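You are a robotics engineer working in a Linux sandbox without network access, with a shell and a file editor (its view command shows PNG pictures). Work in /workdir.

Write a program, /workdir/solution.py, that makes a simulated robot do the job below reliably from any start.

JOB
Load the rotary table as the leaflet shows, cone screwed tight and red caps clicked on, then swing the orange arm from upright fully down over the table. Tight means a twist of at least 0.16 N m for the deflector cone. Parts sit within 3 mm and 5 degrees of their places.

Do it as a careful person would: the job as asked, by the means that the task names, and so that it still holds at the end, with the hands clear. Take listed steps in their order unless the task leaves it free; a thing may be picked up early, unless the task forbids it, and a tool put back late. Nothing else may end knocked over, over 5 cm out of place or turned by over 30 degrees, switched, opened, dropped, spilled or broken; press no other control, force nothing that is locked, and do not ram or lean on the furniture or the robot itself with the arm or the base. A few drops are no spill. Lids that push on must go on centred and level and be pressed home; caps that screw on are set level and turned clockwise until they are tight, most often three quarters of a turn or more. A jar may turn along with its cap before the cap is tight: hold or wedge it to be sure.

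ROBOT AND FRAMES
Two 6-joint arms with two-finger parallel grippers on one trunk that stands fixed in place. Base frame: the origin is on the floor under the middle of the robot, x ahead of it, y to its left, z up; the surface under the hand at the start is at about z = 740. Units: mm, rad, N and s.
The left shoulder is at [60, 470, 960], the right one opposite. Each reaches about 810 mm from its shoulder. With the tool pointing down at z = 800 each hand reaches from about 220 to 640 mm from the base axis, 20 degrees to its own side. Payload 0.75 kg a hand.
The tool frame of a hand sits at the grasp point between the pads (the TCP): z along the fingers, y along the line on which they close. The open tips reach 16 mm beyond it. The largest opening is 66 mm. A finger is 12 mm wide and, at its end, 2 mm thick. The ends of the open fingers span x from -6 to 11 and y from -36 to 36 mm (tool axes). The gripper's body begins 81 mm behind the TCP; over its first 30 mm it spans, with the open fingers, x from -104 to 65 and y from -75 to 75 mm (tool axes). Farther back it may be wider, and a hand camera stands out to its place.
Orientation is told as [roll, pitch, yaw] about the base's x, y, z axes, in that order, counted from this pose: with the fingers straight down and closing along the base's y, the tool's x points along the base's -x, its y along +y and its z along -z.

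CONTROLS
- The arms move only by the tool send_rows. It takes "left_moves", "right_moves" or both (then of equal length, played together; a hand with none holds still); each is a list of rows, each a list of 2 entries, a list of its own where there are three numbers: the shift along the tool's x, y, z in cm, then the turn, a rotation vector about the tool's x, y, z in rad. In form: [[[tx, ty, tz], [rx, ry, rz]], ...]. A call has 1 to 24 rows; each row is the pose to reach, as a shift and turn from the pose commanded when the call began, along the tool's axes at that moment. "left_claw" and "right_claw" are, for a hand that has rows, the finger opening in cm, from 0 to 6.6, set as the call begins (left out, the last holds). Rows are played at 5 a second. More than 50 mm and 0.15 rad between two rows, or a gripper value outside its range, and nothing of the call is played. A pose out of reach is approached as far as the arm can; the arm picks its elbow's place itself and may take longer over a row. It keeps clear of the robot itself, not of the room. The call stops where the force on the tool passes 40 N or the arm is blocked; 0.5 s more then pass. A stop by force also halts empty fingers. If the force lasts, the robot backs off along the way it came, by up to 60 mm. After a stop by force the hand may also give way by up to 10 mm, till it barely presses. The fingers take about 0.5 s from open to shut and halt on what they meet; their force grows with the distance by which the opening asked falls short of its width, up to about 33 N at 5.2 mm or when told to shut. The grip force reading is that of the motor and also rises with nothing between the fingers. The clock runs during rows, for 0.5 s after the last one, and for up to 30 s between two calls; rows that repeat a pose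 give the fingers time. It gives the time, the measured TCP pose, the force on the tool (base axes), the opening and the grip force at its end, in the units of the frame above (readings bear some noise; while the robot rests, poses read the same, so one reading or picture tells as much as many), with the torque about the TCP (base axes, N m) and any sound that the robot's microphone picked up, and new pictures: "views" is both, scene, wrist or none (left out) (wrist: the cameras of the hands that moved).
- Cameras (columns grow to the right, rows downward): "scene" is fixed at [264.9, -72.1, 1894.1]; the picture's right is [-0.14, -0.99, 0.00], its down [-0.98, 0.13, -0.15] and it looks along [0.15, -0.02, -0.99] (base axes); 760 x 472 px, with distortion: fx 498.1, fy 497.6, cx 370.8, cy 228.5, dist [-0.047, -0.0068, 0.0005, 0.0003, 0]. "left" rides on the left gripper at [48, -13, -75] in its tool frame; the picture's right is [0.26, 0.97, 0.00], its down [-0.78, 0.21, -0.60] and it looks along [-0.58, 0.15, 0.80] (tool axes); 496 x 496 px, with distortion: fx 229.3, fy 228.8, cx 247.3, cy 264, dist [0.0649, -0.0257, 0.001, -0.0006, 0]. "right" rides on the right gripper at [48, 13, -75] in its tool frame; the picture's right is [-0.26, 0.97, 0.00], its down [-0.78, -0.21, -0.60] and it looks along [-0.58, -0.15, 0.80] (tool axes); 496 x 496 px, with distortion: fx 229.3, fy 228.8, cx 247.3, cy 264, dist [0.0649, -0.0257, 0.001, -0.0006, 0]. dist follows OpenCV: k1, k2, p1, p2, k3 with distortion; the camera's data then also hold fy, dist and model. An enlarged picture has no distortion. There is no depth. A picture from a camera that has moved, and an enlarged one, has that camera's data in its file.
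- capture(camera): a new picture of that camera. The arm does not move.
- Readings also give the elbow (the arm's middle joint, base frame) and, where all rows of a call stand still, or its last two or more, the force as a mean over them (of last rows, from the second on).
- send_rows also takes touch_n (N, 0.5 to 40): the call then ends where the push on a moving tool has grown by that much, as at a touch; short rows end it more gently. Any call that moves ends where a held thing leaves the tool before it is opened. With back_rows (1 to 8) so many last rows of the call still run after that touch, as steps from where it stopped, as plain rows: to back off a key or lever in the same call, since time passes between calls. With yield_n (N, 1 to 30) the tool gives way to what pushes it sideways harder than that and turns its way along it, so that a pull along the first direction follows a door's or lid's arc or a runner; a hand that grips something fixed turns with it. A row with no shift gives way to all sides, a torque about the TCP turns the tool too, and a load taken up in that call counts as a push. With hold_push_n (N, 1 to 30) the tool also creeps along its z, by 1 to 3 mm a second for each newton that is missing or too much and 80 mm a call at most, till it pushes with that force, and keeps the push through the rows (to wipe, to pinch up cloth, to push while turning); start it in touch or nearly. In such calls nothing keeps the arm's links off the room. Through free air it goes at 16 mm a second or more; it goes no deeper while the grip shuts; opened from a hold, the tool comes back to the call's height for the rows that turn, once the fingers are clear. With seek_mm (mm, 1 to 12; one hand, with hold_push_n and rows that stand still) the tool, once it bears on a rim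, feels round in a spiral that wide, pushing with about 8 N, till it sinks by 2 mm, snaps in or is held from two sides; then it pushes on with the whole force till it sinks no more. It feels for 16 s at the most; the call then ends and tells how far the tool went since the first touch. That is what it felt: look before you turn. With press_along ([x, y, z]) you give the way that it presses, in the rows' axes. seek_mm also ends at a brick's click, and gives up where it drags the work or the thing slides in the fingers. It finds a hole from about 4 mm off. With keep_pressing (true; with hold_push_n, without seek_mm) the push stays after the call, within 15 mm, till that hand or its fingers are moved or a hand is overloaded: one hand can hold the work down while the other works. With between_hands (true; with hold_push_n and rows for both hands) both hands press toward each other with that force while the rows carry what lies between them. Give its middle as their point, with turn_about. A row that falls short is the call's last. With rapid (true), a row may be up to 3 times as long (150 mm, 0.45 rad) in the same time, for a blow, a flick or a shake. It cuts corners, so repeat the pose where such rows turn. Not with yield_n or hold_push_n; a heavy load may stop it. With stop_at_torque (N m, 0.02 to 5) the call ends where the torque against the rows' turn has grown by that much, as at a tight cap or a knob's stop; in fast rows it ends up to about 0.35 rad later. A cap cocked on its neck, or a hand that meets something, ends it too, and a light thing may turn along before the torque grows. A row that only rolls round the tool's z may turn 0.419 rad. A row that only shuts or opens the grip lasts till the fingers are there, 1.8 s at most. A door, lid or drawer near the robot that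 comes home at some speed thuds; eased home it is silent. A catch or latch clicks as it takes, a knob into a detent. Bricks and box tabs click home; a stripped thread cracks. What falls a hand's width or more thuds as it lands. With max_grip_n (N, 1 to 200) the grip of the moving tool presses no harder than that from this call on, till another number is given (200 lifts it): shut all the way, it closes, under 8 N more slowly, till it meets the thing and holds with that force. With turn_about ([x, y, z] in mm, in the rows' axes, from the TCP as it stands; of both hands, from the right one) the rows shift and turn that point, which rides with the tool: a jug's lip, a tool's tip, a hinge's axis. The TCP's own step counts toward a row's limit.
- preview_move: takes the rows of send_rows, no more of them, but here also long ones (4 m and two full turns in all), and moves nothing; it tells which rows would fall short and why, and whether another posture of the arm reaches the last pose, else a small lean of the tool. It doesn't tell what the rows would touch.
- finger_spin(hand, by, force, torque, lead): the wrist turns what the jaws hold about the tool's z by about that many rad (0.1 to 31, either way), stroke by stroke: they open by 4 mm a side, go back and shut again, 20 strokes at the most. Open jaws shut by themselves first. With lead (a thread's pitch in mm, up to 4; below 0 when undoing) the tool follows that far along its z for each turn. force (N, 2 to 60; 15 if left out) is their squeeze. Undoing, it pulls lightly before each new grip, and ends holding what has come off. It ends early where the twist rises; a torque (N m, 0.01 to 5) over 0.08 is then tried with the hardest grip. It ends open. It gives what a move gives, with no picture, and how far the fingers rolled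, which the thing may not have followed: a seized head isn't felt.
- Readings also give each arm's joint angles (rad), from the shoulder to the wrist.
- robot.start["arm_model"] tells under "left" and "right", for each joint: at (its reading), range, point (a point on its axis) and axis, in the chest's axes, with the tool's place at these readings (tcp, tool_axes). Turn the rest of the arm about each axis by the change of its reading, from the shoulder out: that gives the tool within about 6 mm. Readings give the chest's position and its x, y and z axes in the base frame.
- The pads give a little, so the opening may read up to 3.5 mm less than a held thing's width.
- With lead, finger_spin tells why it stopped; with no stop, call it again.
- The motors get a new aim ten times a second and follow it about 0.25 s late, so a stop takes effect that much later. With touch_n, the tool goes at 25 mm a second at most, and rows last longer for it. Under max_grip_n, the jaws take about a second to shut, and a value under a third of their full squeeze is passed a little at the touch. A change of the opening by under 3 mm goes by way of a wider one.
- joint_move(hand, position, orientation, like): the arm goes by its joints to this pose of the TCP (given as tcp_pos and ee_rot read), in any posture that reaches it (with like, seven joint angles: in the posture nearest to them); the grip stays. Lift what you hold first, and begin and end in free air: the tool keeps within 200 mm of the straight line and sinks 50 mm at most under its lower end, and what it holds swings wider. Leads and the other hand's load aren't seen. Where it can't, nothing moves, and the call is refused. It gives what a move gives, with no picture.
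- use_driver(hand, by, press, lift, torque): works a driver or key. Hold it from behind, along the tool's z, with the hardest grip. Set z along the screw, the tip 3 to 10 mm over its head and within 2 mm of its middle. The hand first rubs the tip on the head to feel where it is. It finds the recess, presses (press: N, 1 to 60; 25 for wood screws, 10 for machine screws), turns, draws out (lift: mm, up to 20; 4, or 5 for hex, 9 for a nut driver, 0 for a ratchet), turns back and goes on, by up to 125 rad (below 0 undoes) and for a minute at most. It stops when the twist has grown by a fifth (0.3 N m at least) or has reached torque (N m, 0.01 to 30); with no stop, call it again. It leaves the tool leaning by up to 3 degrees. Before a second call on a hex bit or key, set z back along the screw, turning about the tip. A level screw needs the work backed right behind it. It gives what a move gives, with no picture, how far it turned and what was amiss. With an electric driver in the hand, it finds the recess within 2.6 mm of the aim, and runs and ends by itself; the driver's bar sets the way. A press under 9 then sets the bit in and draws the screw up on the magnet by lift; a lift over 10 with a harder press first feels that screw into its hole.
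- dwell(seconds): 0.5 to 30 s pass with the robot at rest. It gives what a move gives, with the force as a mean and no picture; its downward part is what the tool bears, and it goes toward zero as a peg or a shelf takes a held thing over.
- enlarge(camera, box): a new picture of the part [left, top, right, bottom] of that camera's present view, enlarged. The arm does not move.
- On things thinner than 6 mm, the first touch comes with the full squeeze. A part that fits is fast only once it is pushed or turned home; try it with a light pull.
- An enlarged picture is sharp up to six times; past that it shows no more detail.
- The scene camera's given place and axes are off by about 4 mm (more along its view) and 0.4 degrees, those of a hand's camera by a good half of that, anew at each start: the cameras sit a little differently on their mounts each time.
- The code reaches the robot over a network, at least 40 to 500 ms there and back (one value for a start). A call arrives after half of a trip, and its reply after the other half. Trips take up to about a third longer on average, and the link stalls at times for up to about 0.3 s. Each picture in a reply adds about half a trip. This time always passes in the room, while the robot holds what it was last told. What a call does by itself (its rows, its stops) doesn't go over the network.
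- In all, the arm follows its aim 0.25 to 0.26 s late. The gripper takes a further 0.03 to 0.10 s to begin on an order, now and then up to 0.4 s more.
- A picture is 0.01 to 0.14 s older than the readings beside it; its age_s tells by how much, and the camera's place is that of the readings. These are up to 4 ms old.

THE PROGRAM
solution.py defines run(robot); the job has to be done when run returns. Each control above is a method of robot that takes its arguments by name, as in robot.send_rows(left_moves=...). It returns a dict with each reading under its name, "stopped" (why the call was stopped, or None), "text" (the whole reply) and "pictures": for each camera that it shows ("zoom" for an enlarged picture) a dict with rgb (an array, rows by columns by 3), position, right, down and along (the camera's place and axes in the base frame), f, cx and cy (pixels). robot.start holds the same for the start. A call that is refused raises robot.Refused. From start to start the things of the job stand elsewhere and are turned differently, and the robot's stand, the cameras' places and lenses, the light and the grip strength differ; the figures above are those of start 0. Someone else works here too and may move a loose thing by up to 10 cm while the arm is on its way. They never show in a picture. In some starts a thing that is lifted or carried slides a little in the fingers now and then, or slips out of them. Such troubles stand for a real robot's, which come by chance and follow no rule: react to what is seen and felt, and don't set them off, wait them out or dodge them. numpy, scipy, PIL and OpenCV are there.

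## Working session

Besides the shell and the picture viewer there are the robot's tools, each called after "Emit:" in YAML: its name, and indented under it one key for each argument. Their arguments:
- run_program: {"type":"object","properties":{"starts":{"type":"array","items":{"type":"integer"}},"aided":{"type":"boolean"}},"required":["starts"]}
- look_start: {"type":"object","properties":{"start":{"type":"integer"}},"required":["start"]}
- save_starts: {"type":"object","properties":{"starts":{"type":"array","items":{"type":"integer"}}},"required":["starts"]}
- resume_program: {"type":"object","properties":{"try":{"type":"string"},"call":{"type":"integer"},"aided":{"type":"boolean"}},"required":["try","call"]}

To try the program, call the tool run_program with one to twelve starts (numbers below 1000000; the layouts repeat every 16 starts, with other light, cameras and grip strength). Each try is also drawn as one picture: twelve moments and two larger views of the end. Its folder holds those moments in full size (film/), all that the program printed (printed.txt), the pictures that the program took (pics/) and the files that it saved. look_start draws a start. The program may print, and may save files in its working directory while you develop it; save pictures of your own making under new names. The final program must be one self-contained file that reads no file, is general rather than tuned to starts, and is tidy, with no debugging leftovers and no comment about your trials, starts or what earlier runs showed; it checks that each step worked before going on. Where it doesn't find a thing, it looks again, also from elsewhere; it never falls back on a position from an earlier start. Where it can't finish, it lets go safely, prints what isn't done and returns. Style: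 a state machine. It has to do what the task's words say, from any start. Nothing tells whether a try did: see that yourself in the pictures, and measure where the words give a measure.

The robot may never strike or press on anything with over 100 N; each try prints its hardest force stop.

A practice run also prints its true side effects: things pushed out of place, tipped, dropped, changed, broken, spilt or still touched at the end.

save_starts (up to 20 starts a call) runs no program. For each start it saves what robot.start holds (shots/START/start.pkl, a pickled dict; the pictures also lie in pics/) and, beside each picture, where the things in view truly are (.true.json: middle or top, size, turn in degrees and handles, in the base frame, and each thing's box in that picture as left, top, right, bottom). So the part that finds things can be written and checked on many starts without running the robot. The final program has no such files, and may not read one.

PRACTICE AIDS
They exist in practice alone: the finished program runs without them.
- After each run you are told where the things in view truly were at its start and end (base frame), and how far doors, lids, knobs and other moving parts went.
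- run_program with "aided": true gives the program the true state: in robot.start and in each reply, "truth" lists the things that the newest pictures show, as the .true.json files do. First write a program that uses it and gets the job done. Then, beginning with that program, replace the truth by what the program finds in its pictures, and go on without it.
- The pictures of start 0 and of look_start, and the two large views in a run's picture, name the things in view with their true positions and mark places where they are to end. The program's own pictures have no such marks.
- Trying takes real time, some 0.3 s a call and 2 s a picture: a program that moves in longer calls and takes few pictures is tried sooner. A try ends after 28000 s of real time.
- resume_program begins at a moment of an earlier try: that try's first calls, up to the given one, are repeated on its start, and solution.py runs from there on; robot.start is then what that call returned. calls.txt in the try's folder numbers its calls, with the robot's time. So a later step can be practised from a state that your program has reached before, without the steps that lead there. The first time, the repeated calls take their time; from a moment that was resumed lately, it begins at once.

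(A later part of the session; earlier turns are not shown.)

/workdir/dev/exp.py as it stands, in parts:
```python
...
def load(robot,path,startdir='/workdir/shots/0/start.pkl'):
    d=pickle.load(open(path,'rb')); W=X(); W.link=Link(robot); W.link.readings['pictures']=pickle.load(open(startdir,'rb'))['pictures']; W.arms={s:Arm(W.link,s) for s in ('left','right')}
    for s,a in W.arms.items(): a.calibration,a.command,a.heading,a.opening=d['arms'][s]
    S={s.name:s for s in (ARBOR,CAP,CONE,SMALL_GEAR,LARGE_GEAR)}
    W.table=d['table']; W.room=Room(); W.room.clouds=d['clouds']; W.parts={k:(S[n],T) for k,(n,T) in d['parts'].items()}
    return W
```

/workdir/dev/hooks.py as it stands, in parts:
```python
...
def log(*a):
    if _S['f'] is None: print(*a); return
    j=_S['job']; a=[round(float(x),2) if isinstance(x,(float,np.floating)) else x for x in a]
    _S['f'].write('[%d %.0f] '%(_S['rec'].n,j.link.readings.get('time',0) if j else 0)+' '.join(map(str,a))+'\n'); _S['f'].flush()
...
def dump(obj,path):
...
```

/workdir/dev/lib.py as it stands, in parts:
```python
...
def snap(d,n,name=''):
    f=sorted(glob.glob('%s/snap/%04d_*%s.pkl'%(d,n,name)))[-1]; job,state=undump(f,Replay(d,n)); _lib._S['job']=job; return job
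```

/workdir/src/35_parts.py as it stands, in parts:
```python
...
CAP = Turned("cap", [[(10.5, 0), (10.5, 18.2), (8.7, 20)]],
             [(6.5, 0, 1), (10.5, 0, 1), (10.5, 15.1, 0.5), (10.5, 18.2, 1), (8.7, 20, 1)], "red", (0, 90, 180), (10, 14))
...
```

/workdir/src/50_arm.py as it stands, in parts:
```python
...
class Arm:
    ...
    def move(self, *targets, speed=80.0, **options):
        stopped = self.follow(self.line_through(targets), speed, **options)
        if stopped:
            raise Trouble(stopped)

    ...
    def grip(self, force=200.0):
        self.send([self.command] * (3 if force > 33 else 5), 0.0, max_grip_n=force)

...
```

View /tmp/v.png

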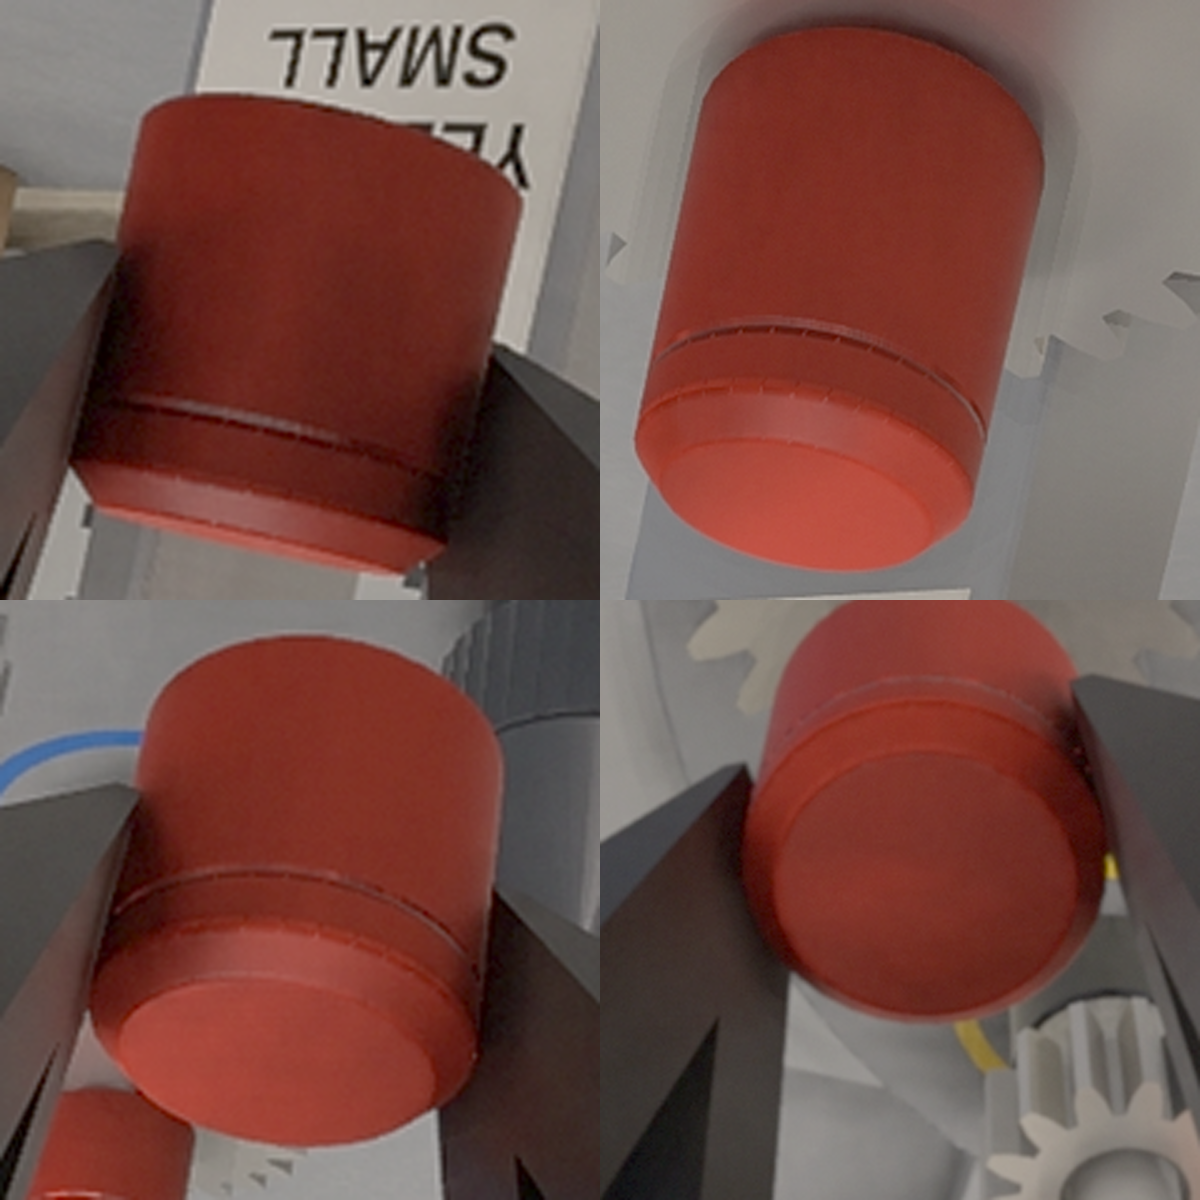

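```bash
cd /workdir/dev && python3 -c "
import json,glob
j=json.load(open(glob.glob('/workdir/shots/0/pics/*scene*.true.json')[0]))
L=j if isinstance(j,list) else j.get('things',j)
seen=set()
for t in L:
    n=t.get('name') or t.get('what')
    if n not in seen: seen.add(n); print(t)
"; cat > t36.py <<'E'
# collect cap views (in hand / on slot) with their fitted poses
from lib import *
import lib,pickle,re
out=[]
def grab(kind,*a):
    if kind in('in hand','on slot') and a[1].shape is CAP: out.append((tag,kind,a[0],a[1].placed,a[2].placed,a[3],a[2].score))
lib.note=grab
for d in ('025_start10','025_start7','025_start8','024_start0','023_start5'):
    d='/workdir/runs/'+d; first=False
    for l in open(d+'/log.txt'):
        m=re.match(r'\[(\d+) \d+\] (\w+) (.*)',l)
        if not m: continue
        if m[2]=='APPROACH': iscap=' cap at' in l and 'slot' in l; first=True
        if m[2] in('AIM','CHECK') and iscap and (first or m[2]=='CHECK'):
            first=False; n=int(m[1]); job=snap(d,n,m[2].lower()); tag=(d[-11:],n,job.arm.side,round(float(np.arctan2(*(-job.move.grip.held[[0,2],2]))),2))
            k=len(out)
            try: getattr(job,m[2].lower())()
            except Exception as e: print(e)
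            del out[k+1:]
for o in out: o[2].layers={}
pickle.dump(out,open('cache/capviews.pkl','wb')); print(len(out))
E
export OMP_NUM_THREADS=1 OPENBLAS_NUM_THREADS=1; python3 t36.py 2>&1 | tail -5; sed -n '/^class View/,/^def sample/p' ../src/20_edges.py | head -90
```

```text
{'name': 'arbor', 'centre': [354.0, 44.0, 768.0], 'size': [22.0, 22.0, 57.0], 'yaw': -14.0, 'tilt': 0, 'foot_top_z': [740.0, 797.0], 'box': [310, 267, 319, 277]}
{'name': 'large gear', 'centre': [695.0, -500.0, 748.0], 'size': [52.0, 52.0, 16.0], 'yaw': -118.0, 'tilt': 0, 'foot_top_z': [740.0, 756.0], 'box': [507, 92, 531, 115]}
{'name': 'small gear', 'centre': [385.0, -637.0, 748.0], 'size': [32.0, 32.0, 16.0], 'yaw': -23.0, 'tilt': 0, 'foot_top_z': [740.0, 756.0], 'box': [592, 212, 608, 226]}
{'name': 'mask cap', 'centre': [434.0, 243.0, 750.0], 'size': [21.0, 21.0, 21.0], 'yaw': 149.0, 'tilt': 0, 'foot_top_z': [740.0, 761.0], 'box': [220, 245, 231, 255]}
62
class View:
    """A picture with its lens; eye is the camera's pose as the robot reports it."""

    def __init__(self, picture):
        self.rgb = np.asarray(picture["rgb"]).astype(np.float32)
        self.size = np.array(self.rgb.shape[1::-1])
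        self.focal = np.array([picture["f"], picture.get("fy", picture["f"])], float)
        self.centre = np.array([picture["cx"], picture["cy"]], float)
        self.dist = np.array(picture.get("dist", np.zeros(5)), float)
        axes = np.array([picture["right"], picture["down"], picture["along"]], float).T
        self.eye = pose(rot(rotvec(axes)), picture["position"])
        self.layers = {}
        self.fingers = []  # hulls, in the camera's axes, of the fingers that are in the picture
        self.free = np.ones(self.rgb.shape[:2], np.float32)  # 0 where known things account for the picture

    def pixels(self, points):
        """Pixels of points given in the camera's axes."""
        xy = points[..., :2] / np.maximum(points[..., 2:], 1.0)
        if self.dist.any():
            k1, k2, p1, p2, k3 = self.dist
            x, y = xy[..., 0], xy[..., 1]
            r2 = np.minimum(x * x + y * y, 2.8)
            gain = 1 + r2 * (k1 + r2 * (k2 + r2 * k3))
            xy = np.stack([x * gain + 2 * p1 * x * y + p2 * (r2 + 2 * x * x),
                           y * gain + p1 * (r2 + 2 * y * y) + 2 * p2 * x * y], -1)
        return xy * self.focal + self.centre

    def rays(self, pixels):
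        """Directions, in the camera's axes, of the given pixels."""
        pixels = np.atleast_2d(np.asarray(pixels, float))
        rays = np.c_[(pixels - self.centre) / self.focal, np.ones(len(pixels))]
        for _ in range(8 if self.dist.any() else 0):
            rays[:, :2] += (pixels - self.pixels(rays)) / self.focal
        return rays

    def inside(self, pixels, margin=0):
        return ((pixels >= margin) & (pixels <= self.size - 1 - margin)).all(-1)

    def layer(self, name):
        """The picture as one of the quantities in which edges are sought."""
        if name not in self.layers:
            if name == "tone":
                image = 40 * np.log(self.rgb + 25)
            else:
                red, green, blue = np.moveaxis(self.rgb, 2, 0)
                image = {"blue": blue - red, "yellow": (red + green) / 2 - blue,
                         "red": red - (green + blue) / 2}[name]
                image = 60 * image / (self.rgb.max(2) + 25)
            self.layers[name] = cv2.GaussianBlur(image, (0, 0), 0.6)
        return self.layers[name]

    def slants(self, shrink):
        """The direction of the edge at each pixel of the shrunk picture, as cosine and sine of twice its angle."""
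        if shrink not in self.layers:
            image = cv2.resize(self.layer("tone"), None, fx=1 / shrink, fy=1 / shrink, interpolation=cv2.INTER_AREA)
            x, y = (cv2.Sobel(image, cv2.CV_32F, *order) / 8 for order in ((1, 0), (0, 1)))
            xx, yy, xy = (x * x).mean(2), (y * y).mean(2), (x * y).mean(2)
            shading = sum(g * cv2.GaussianBlur(g, (0, 0), 1.5) for g in (x, y)).mean(2)
            sharp = np.clip(3 - 3 * shading / (xx + yy + 1e-6), 0, 1)
            total = xx + yy + 0.3 + 3 * np.median(xx + yy) + 0.12 * cv2.dilate(xx + yy, np.ones((3, 3)))
            self.layers[shrink] = cv2.GaussianBlur(np.dstack([xx - yy, 2 * xy]) * (sharp / total)[..., None], (0, 0), 0.6)
        return self.layers[shrink]

    def free_slants(self, shrink):
        if ("free", shrink) not in self.layers:
            slants = self.slants(shrink)
            free = cv2.resize(self.free, slants.shape[1::-1], interpolation=cv2.INTER_AREA)
            self.layers["free", shrink] = slants * free[..., None]
        return self.layers["free", shrink]

    def blotted(self, bodies, strokes=()):
        """A copy in which these convex bodies and strokes of world points count as accounted for."""
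        view = copy(self)
        view.free = self.free.copy()
        view.layers = {name: layer for name, layer in self.layers.items() if not isinstance(name, tuple)}
        for points, solid in [(points, True) for points in bodies] + [(points, False) for points in strokes]:
            points = apply(inverse(self.eye), points)
            points = points[points[:, 2] > 0.55 * np.linalg.norm(points, axis=1)]
            if len(points) < 2:
                continue
            pixels = np.round(self.pixels(points)).astype(np.int32)
            width = int(np.clip(2.5 * self.focal[0] / points[:, 2].mean(), 2, 40))
            if solid:
                pixels = cv2.convexHull(pixels)
                cv2.fillConvexPoly(view.free, pixels, 0)
            cv2.polylines(view.free, [pixels], len(pixels) > 2, 0, width)
        return view


def sample(image, pixels):
```

```bash
cd /workdir; wc -l src/*; cat src/35_parts.py; ls dev; ls runs | tail -8
```

```text
     8 src/00_head.py
   138 src/10_kinematics.py
   311 src/20_edges.py
    97 src/30_things.py
   104 src/35_parts.py
    72 src/40_room.py
   142 src/45_world.py
   204 src/47_finding.py
   282 src/50_arm.py
    97 src/55_route.py
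   360 src/60_grasps.py
   100 src/65_looking.py
   150 src/70_setup.py
   174 src/80_handling.py
   387 src/90_job.py
  2626 total
# ---------------------------------------------------------------- the loose parts
# A part's frame sits in the middle of its foot, with z up its axis.


class Turned:
    """A part that is round about its axis, made of convex pieces given as (radius, height) corners."""

    phases = (0.0,)

    def __init__(self, name, pieces, rims, colour="steel", tilts=(0,), pinches=()):
        """tilts are the angles of the axis at which it can rest, pinches the heights at which to hold it."""
        self.name, self.pieces, self.rims, self.colour = name, pieces, rims, colour
        self.tilts, self.pinches = np.radians(tilts), pinches
        self.look = {"steel": {}, "dark": {"sense": 1}, "red": {"layer": "red", "sense": -1}}[colour]
        self.solids = [Hull(np.vstack([circle(r, z, 24) for r, z in piece])) for piece in pieces]
        self.profile = np.vstack(pieces)
        self.radius, self.height = self.profile.max(0)
        self.middle = np.array([0, 0, self.height / 2])
        self.hull = Hull(np.vstack([circle(r * 1.03, z) for r, z in self.profile]))
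        skin = np.vstack([(0, 0), self.profile, (0, self.height)])
        self.cloud = np.vstack([circle(r, z, max(6, int(r * 1.4))) for a, b in zip(skin, skin[1:])
                                for r, z in np.linspace(a, b, int(np.linalg.norm(b - a) / 6) + 1, endpoint=False) if r > 0])

    def radius_at(self, height):
        return np.interp(height, self.profile[:, 1], self.profile[:, 0])

    def resting(self, tilt, heading, spot):
        """Its pose when it rests on a spot, with its middle above that."""
        axes = about_z(heading) @ about_y(tilt)
        lowest = (self.profile @ [-np.sin(tilt), np.cos(tilt)]).min()
        return pose(axes, spot - (axes @ self.middle) * [1, 1, 0] - lowest * UP)

    def squared(self, placed):
        """The same pose, turned about the part's axis so that its y axis is level."""
        across = np.cross(UP, placed[:3, 2])
        if np.linalg.norm(across) < 0.3:
            return placed
        return pose(np.c_[np.cross(unit(across), placed[:3, 2]), unit(across), placed[:3, 2]], placed[:3, 3])

    def postures(self, tilt):
        """The headings worth telling apart at a tilt."""
        if abs(np.sin(tilt)) < 0.1:
            return self.phases
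        return np.linspace(0, 2 * np.pi, int(self.height * 0.4) + 12, endpoint=False)

    def outline(self, eye, step=1.0):
        """The edges seen from the eye: the rims, and the sides where they turn away."""
        edges = [rim(r, z, step, weight=weight) for r, z, weight in self.rims]
        bearing, distance = np.arctan2(eye[1], eye[0]), max(np.hypot(eye[0], eye[1]), 1e-6)
        for piece in self.pieces:
            for (r0, z0), (r1, z1) in zip(piece, piece[1:]):
                cosine = (r0 + (eye[2] - z0) * (r1 - r0) / max(z1 - z0, 1e-6)) / distance
                if z1 - z0 > 3 and abs(cosine) < 1:
                    for angle in bearing + np.arccos(cosine) * np.array([-1, 1]):
                        out = np.array([np.cos(angle), np.sin(angle), 0])
                        edges.append(line(r0 * out + z0 * UP, r1 * out + z1 * UP, step, out, **self.look))
        edges = Edges.join(edges)
        return edges.only(~np.any([solid.hides(eye, edges.points, -0.25) for solid in self.solids], axis=0))


class Gear(Turned):
    """A spur gear of module 2."""

    BORE, THICKNESS = 6.3, 16.0

    def __init__(self, name, teeth):
        tip = teeth + 2.0
        super().__init__(name, [[(tip, 0), (tip, self.THICKNESS)]], [], tilts=(0, 90), pinches=(9, 12))
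        self.phases = np.arange(4) * np.pi / 2 / teeth
        flank = np.array([(teeth - 2.5, 1.72), (teeth - 0.8, 1.7), (teeth + 0.6, 1.33), (tip, 0.68)])
        corners = np.vstack([flank * [1, -1], flank[::-1]])
        tooth = np.c_[np.sqrt(corners[:, 0] ** 2 - corners[:, 1] ** 2), corners[:, 1], np.zeros(8)]
        turns = [pose(about_z(2 * np.pi * k / teeth)) for k in range(teeth)]
        face = Edges.join([line(a, b, 2.0, weight=0.6) for a, b in zip(tooth, tooth[1:])])
        ridge = Edges.join([line(p, p + self.THICKNESS * UP, 4.0, weight=0.5) for p in tooth[3:5]]
                           + [line(a, b, 2.0, weight=0.5) for a, b in zip(tooth[2:5], tooth[3:6])])
        self.face = Edges.join([face.moved(t) for t in turns]).moved(pose(None, self.THICKNESS * UP))
        self.ridges = Edges.join([ridge.moved(t) for t in turns])

    def outline(self, eye, step=1.0):
        if eye[2] < self.THICKNESS / 2:
            flip = pose(DOWN * [-1, -1, 1], self.THICKNESS * UP)
            return self.outline(apply(flip, eye) + 1e-6 * UP, step).moved(flip)
        flat = (eye - self.ridges.points) * [1, 1, 0]
        facing = (unit(flat) * unit(self.ridges.points * [1, 1, 0])).sum(1) > 0.3
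        facing &= np.linalg.norm(flat, axis=1) > 0.15 * eye[2]
        return Edges.join([self.face, self.ridges.only(facing), rim(self.BORE + 1, self.THICKNESS, step),
                           rim(self.BORE, self.THICKNESS - 1, step)])


STUB_RADIUS = 4.95
ARBOR = Turned("arbor", [[(4.1, 0), (4.95, 0.8), (4.95, 17)], [(11, 17), (11, 25)], [(6, 25), (6, 55.8), (4.8, 57)]],
               [(4.95, 0.8, 1), (11, 17, 1), (11, 25, 1), (6, 25, 0.5), (6, 55.8, 1), (4.8, 57, 1)],
               "steel", (0, 99.2), (39, 48))
CAP = Turned("cap", [[(10.5, 0), (10.5, 18.2), (8.7, 20)]],
             [(6.5, 0, 1), (10.5, 0, 1), (10.5, 15.1, 0.5), (10.5, 18.2, 1), (8.7, 20, 1)], "red", (0, 90, 180), (10, 14))
CONE = Turned("cone", [[(18, 0), (18, 16)], [(17, 16.3), (1.8, 34)]], [(18, 0, 1), (17, 16.3, 1), (1.8, 34, 1)],
              "dark", (0, 90, 131.6), (9, 12))
SMALL_GEAR, LARGE_GEAR = Gear("small gear", 14), Gear("large gear", 24)
SOCKET = Turned("socket", [[(12, 0), (12, SOCKET_TOP)]], [(12, 0, 1), (12, SOCKET_TOP, 1), (6.3, SOCKET_TOP, 1)], "dark")
HUB = Turned("hub", [[(14, 0), (14, HUB_TOP)], [(3.3, HUB_TOP), (3.3, STUD_TOP)]], [(14, 0, 1), (14, HUB_TOP, 1), (3.3, STUD_TOP, 1)])
HANDLE = Turned("handle", [[(11, 157), (11, 195), (9, 197)]], [(11, 157, 1), (11, 195, 1), (9, 197, 1)], "dark")
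NOZZLE = Turned("nozzle", [[(9.5, 12), (9.5, 28)], [(6.5, 28), (6.5, 44)]], [(9.5, 28, 1), (6.5, 44, 1)])
NEEDED = {CONE: 1, ARBOR: 6, SMALL_GEAR: 3, LARGE_GEAR: 3, CAP: 6}
__pycache__
build.py
cache
cal1.py
cal2.py
det.py
diag.py
diag2.py
ed.py
exp.py
geo.py
hooks.py
lib.py
pecks.py
plan.py
plot.py
rec.py
relook.py
rigfit.py
servo.py
show.sh
t1.py
t10.py
t11.py
t12.py
t13.py
t14.py
t15.py
t16.py
t17.py
t18.py
t19.py
t2.py
t20.py
t21.py
t22.py
t23.py
t24.py
t25.py
t26.py
t27.py
t28.py
t29.py
t3.py
t30.py
t31.py
t32.py
t33.py
t34.py
t35.py
t36.py
t4.py
t5.py
t6.py
t7.py
t8.py
t9.py
x_body.py
x_hull.py
x_peck.py
x_servo.py
023_start14
023_start5
023_start6
024_start0
025_start10
025_start15
025_start7
025_start8
```

```bash
cd /workdir; cat src/30_things.py; cat dev/t36.py; cat dev/lib.py
```

```text
# ---------------------------------------------------------------- the things that stay where they are

BENCH_Z = 740.0


def box_cloud(x, y, z, step=7.0):
    """Points on the sides and top of a box."""
    ticks = [np.linspace(a, b, int(np.ceil((b - a) / step)) + 1) for a, b in (x, y, z)]
    grid = np.stack(np.meshgrid(*ticks), -1).reshape(-1, 3)
    return grid[np.isin(grid[:, 0], x) | np.isin(grid[:, 1], y) | (grid[:, 2] == z[1])]


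def drum_cloud(radius, low, high, step=4.0):
    count = max(8, int(2 * np.pi * radius / step))
    wall = [circle(radius, z, count) for z in np.linspace(low, high, int(np.ceil((high - low) / 8)) + 1)]
    lid = [circle(r, high, max(1, int(2 * np.pi * r / 12))) for r in np.arange(0, radius - 4, 12.0)]
    return np.vstack(wall + lid)


def frame(corners, step, **look):
    corners = np.asarray(corners, float)
    return Edges.join([line(a, b, step, unit((a + b) / 2 - corners.mean(0)), **look)
                       for a, b in zip(corners, np.roll(corners, -1, 0))])


def rectangle(x, y, z, step, **look):
    return frame([(x, y, z), (-x, y, z), (-x, -y, z), (x, -y, z)], step, **look)


# The rotary table's frame sits on top of the disc, in the middle, with x towards the orange arm's post.
DISC_Z = BENCH_Z + 48.0
DISC_RADIUS = 110.0
SOCKETS = circle(78.0, 0.0, 6, np.pi / 6)
RING_COLOUR = ["blue", "yellow"] * 3
RING_RADII = {"blue": (26.1, 29.15), "yellow": (16.5, 20.1)}
SOCKET_TOP = 18.0
HUB_TOP = 12.0
THREAD_TOP = 15.2
STUD_TOP = 22.0
HINGE = np.array([140.0, 0.0, 120.0])
RINGS = Edges.join([rim(radius, 0.0, 3.0, sense=sense, layer=colour).moved(pose(None, place))
                    for place, colour in zip(SOCKETS, RING_COLOUR)
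                    for radius, sense in zip(RING_RADII[colour], (1, -1))])
PLATE, PLATE_TOP = (114.5, 124.5), -36.0
BOLTS = np.array([(x, y, PLATE_TOP) for x in (-104, 104) for y in (-114, 114)])
TABLE_KNOBS = ([drum(12.0, 0.0, SOCKET_TOP).moved(pose(None, place)) for place in SOCKETS] + [drum(14.0, 0.0, HUB_TOP)]
               + [drum(6.5, 0.0, 7.0).moved(pose(None, place)) for place in BOLTS])
TABLE_BULK = [Hull(np.vstack([circle(DISC_RADIUS, z, 32) for z in (-20, -1.5)])), box((121, 162), (-23, 23), (-40, 138)),
              box((128, 152), (-12, 12), (138, 317))]
TABLE_STROKES = ([rectangle(*PLATE, z, 4.0).points for z in (-48, PLATE_TOP)]
                 + [rectangle(27, 40, z, 4.0).points + [141, 0, 0] for z in (-48, PLATE_TOP)]
                 + [circle(DISC_RADIUS, 0, 150)]
                 + [circle(radius, 0, 60) + place for place, colour in zip(SOCKETS, RING_COLOUR) for radius in RING_RADII[colour]])
TABLE_CLOUD = np.vstack([rectangle(PLATE[0] - k, PLATE[1] - k, PLATE_TOP, 3.0 + k / 2).points for k in (0, 6)]
                        + [drum_cloud(DISC_RADIUS, -22, 0, 5.0), box_cloud((114, 168), (-40, 40), (PLATE_TOP, PLATE_TOP), 4.0),
                           box_cloud((121.5, 160.5), (-22, 22), (PLATE_TOP, 139), 5.0), box_cloud((132, 148), (-30, 30), (112, 128)),
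                           drum_cloud(14, 6, HUB_TOP), drum_cloud(4, 16, STUD_TOP)]
                        + [drum_cloud(12, 10, SOCKET_TOP) + place for place in SOCKETS]
                        + [drum_cloud(6.5, 7, 7) + place for place in BOLTS])
# The orange arm, the lever for short, with its nozzle and hose; its frame sits on the hinge with z up the bar.
BAR_CLOUD = np.vstack([box_cloud((-12, 12), (-12, 12), (0, 157)), box_cloud((-44, -12), (-8, 8), (132, 148)),
                       box_cloud((12, 42), (-4, 4), (40, 148), 10.0)])
LEVER_CLOUD = np.vstack([BAR_CLOUD, drum_cloud(11, 157, 197)])


class Fixture:
    """A tray, rack or stand. half is half its length and width, floor the height at which parts lie on it."""

    def __init__(self, name, edges, cloud, half, floor, knobs=(), bulk=()):
        self.name, self.edges, self.cloud, self.half, self.floor = name, edges, cloud, half, floor
        self.knobs, self.bulk = knobs, bulk
        self.strokes = [] if bulk else [rectangle(half[0] - k, half[1] - k, z, 4.0).points for k, z in ((0, 0), (1.5, 9))]

    def outline(self, eye):
        return self.edges


def tray(name, x, y):
    edges = Edges.join([rectangle(x - inset, y - inset, 10, 5.0, sense=sense) for inset, sense in ((0.2, -1), (2.8, 1))])
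    return Fixture(name, edges, np.vstack([rectangle(x - k, y - k, 11, 2.5).points for k in (0, 3)]), (x, y), 4.0)


def rack():
    places = [pose(None, [x, y, 0]) for x in (-26, 26) for y in (-52, 0, 52)]
    edges = Edges.join([rectangle(54, 80, 8, 5.0)] + [rim(9, 26, 5.0).moved(t) for t in places])
    cloud = np.vstack([rectangle(54, 80, 8, 3.0).points] + [apply(t, drum_cloud(9, 16, 26)) for t in places])
    return Fixture("rack", edges, cloud, (54, 80), 8.0, [drum(9, 8, 26).moved(t) for t in places])


def leaflet():
    corners = np.array([(0, 210, 1), (140, 210, 270), (140, -210, 270), (0, -210, 1)], float)
    cloud = np.vstack([line(a, a * [1, -1, 1], 8.0).points for a in np.linspace(corners[0], corners[1], 26)])
    return Fixture("leaflet", frame(corners, 6.0), cloud, (0, 0), 0.0,
                   bulk=[Hull(np.vstack([corners, [(200, 210, 0), (200, -210, 0)]]))])


FIXTURES = [leaflet(), tray("blue tray", 85, 130), rack(), tray("steel tray", 65, 105)]
# collect cap views (in hand / on slot) with their fitted poses
from lib import *
import lib,pickle,re
out=[]
def grab(kind,*a):
    if kind in('in hand','on slot') and a[1].shape is CAP: out.append((tag,kind,a[0],a[1].placed,a[2].placed,a[3],a[2].score))
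lib.note=grab
for d in ('025_start10','025_start7','025_start8','024_start0','023_start5'):
    d='/workdir/runs/'+d; first=False
    for l in open(d+'/log.txt'):
        m=re.match(r'\[(\d+) \d+\] (\w+) (.*)',l)
        if not m: continue
        if m[2]=='APPROACH': iscap=' cap at' in l and 'slot' in l; first=True
        if m[2] in('AIM','CHECK') and iscap and (first or m[2]=='CHECK'):
            first=False; n=int(m[1]); job=snap(d,n,m[2].lower()); tag=(d[-11:],n,job.arm.side,round(float(np.arctan2(*(-job.move.grip.held[[0,2],2]))),2))
            k=len(out)
            try: getattr(job,m[2].lower())()
            except Exception as e: print(e)
            del out[k+1:]
for o in out: o[2].layers={}
pickle.dump(out,open('cache/capviews.pkl','wb')); print(len(out))
"""Dev: loads all source parts and the hooks into one namespace."""
import glob, sys
sys.path.insert(0,'/workdir/dev')
for _f in sorted(glob.glob('/workdir/src/*.py'))+['/workdir/dev/hooks.py']:
    exec(compile(open(_f).read(), _f, 'exec'))
import rec, lib as _lib
def rpose(r,side): return pose(Rotation.from_euler('xyz',r[side+'_ee_rot']).as_matrix()@DOWN, r[side+'_tcp_pos'])
def rq(r,side): return np.delete(r[side+'_joint angles'],2)*JOINT_SIGN[side]
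class Replay:
    """Offline robot: answers picture calls with the next recorded picture."""
    class Refused(Exception): pass
    def __init__(s,d,n): s.d=d; s.R=rec.load(d); s.n=n
    def __getattr__(s,name):
        def call(**kw):
            while True:
                s.n+=1; e=s.R[s.n]
                if e[1]==name or {e[1],name}=={'capture','enlarge'}: break
            r=dict(e[3]); r['pictures']={c:rec.pic(s.d,e,c) for c in r['pictures']}
            if r['pictures']: p=list(r['pictures'].values())[0]; r['pictures']={k:p for k in ('zoom','left','right','scene')}
            return r
        return call
def snap(d,n,name=''):
    f=sorted(glob.glob('%s/snap/%04d_*%s.pkl'%(d,n,name)))[-1]; job,state=undump(f,Replay(d,n)); _lib._S['job']=job; return job
```

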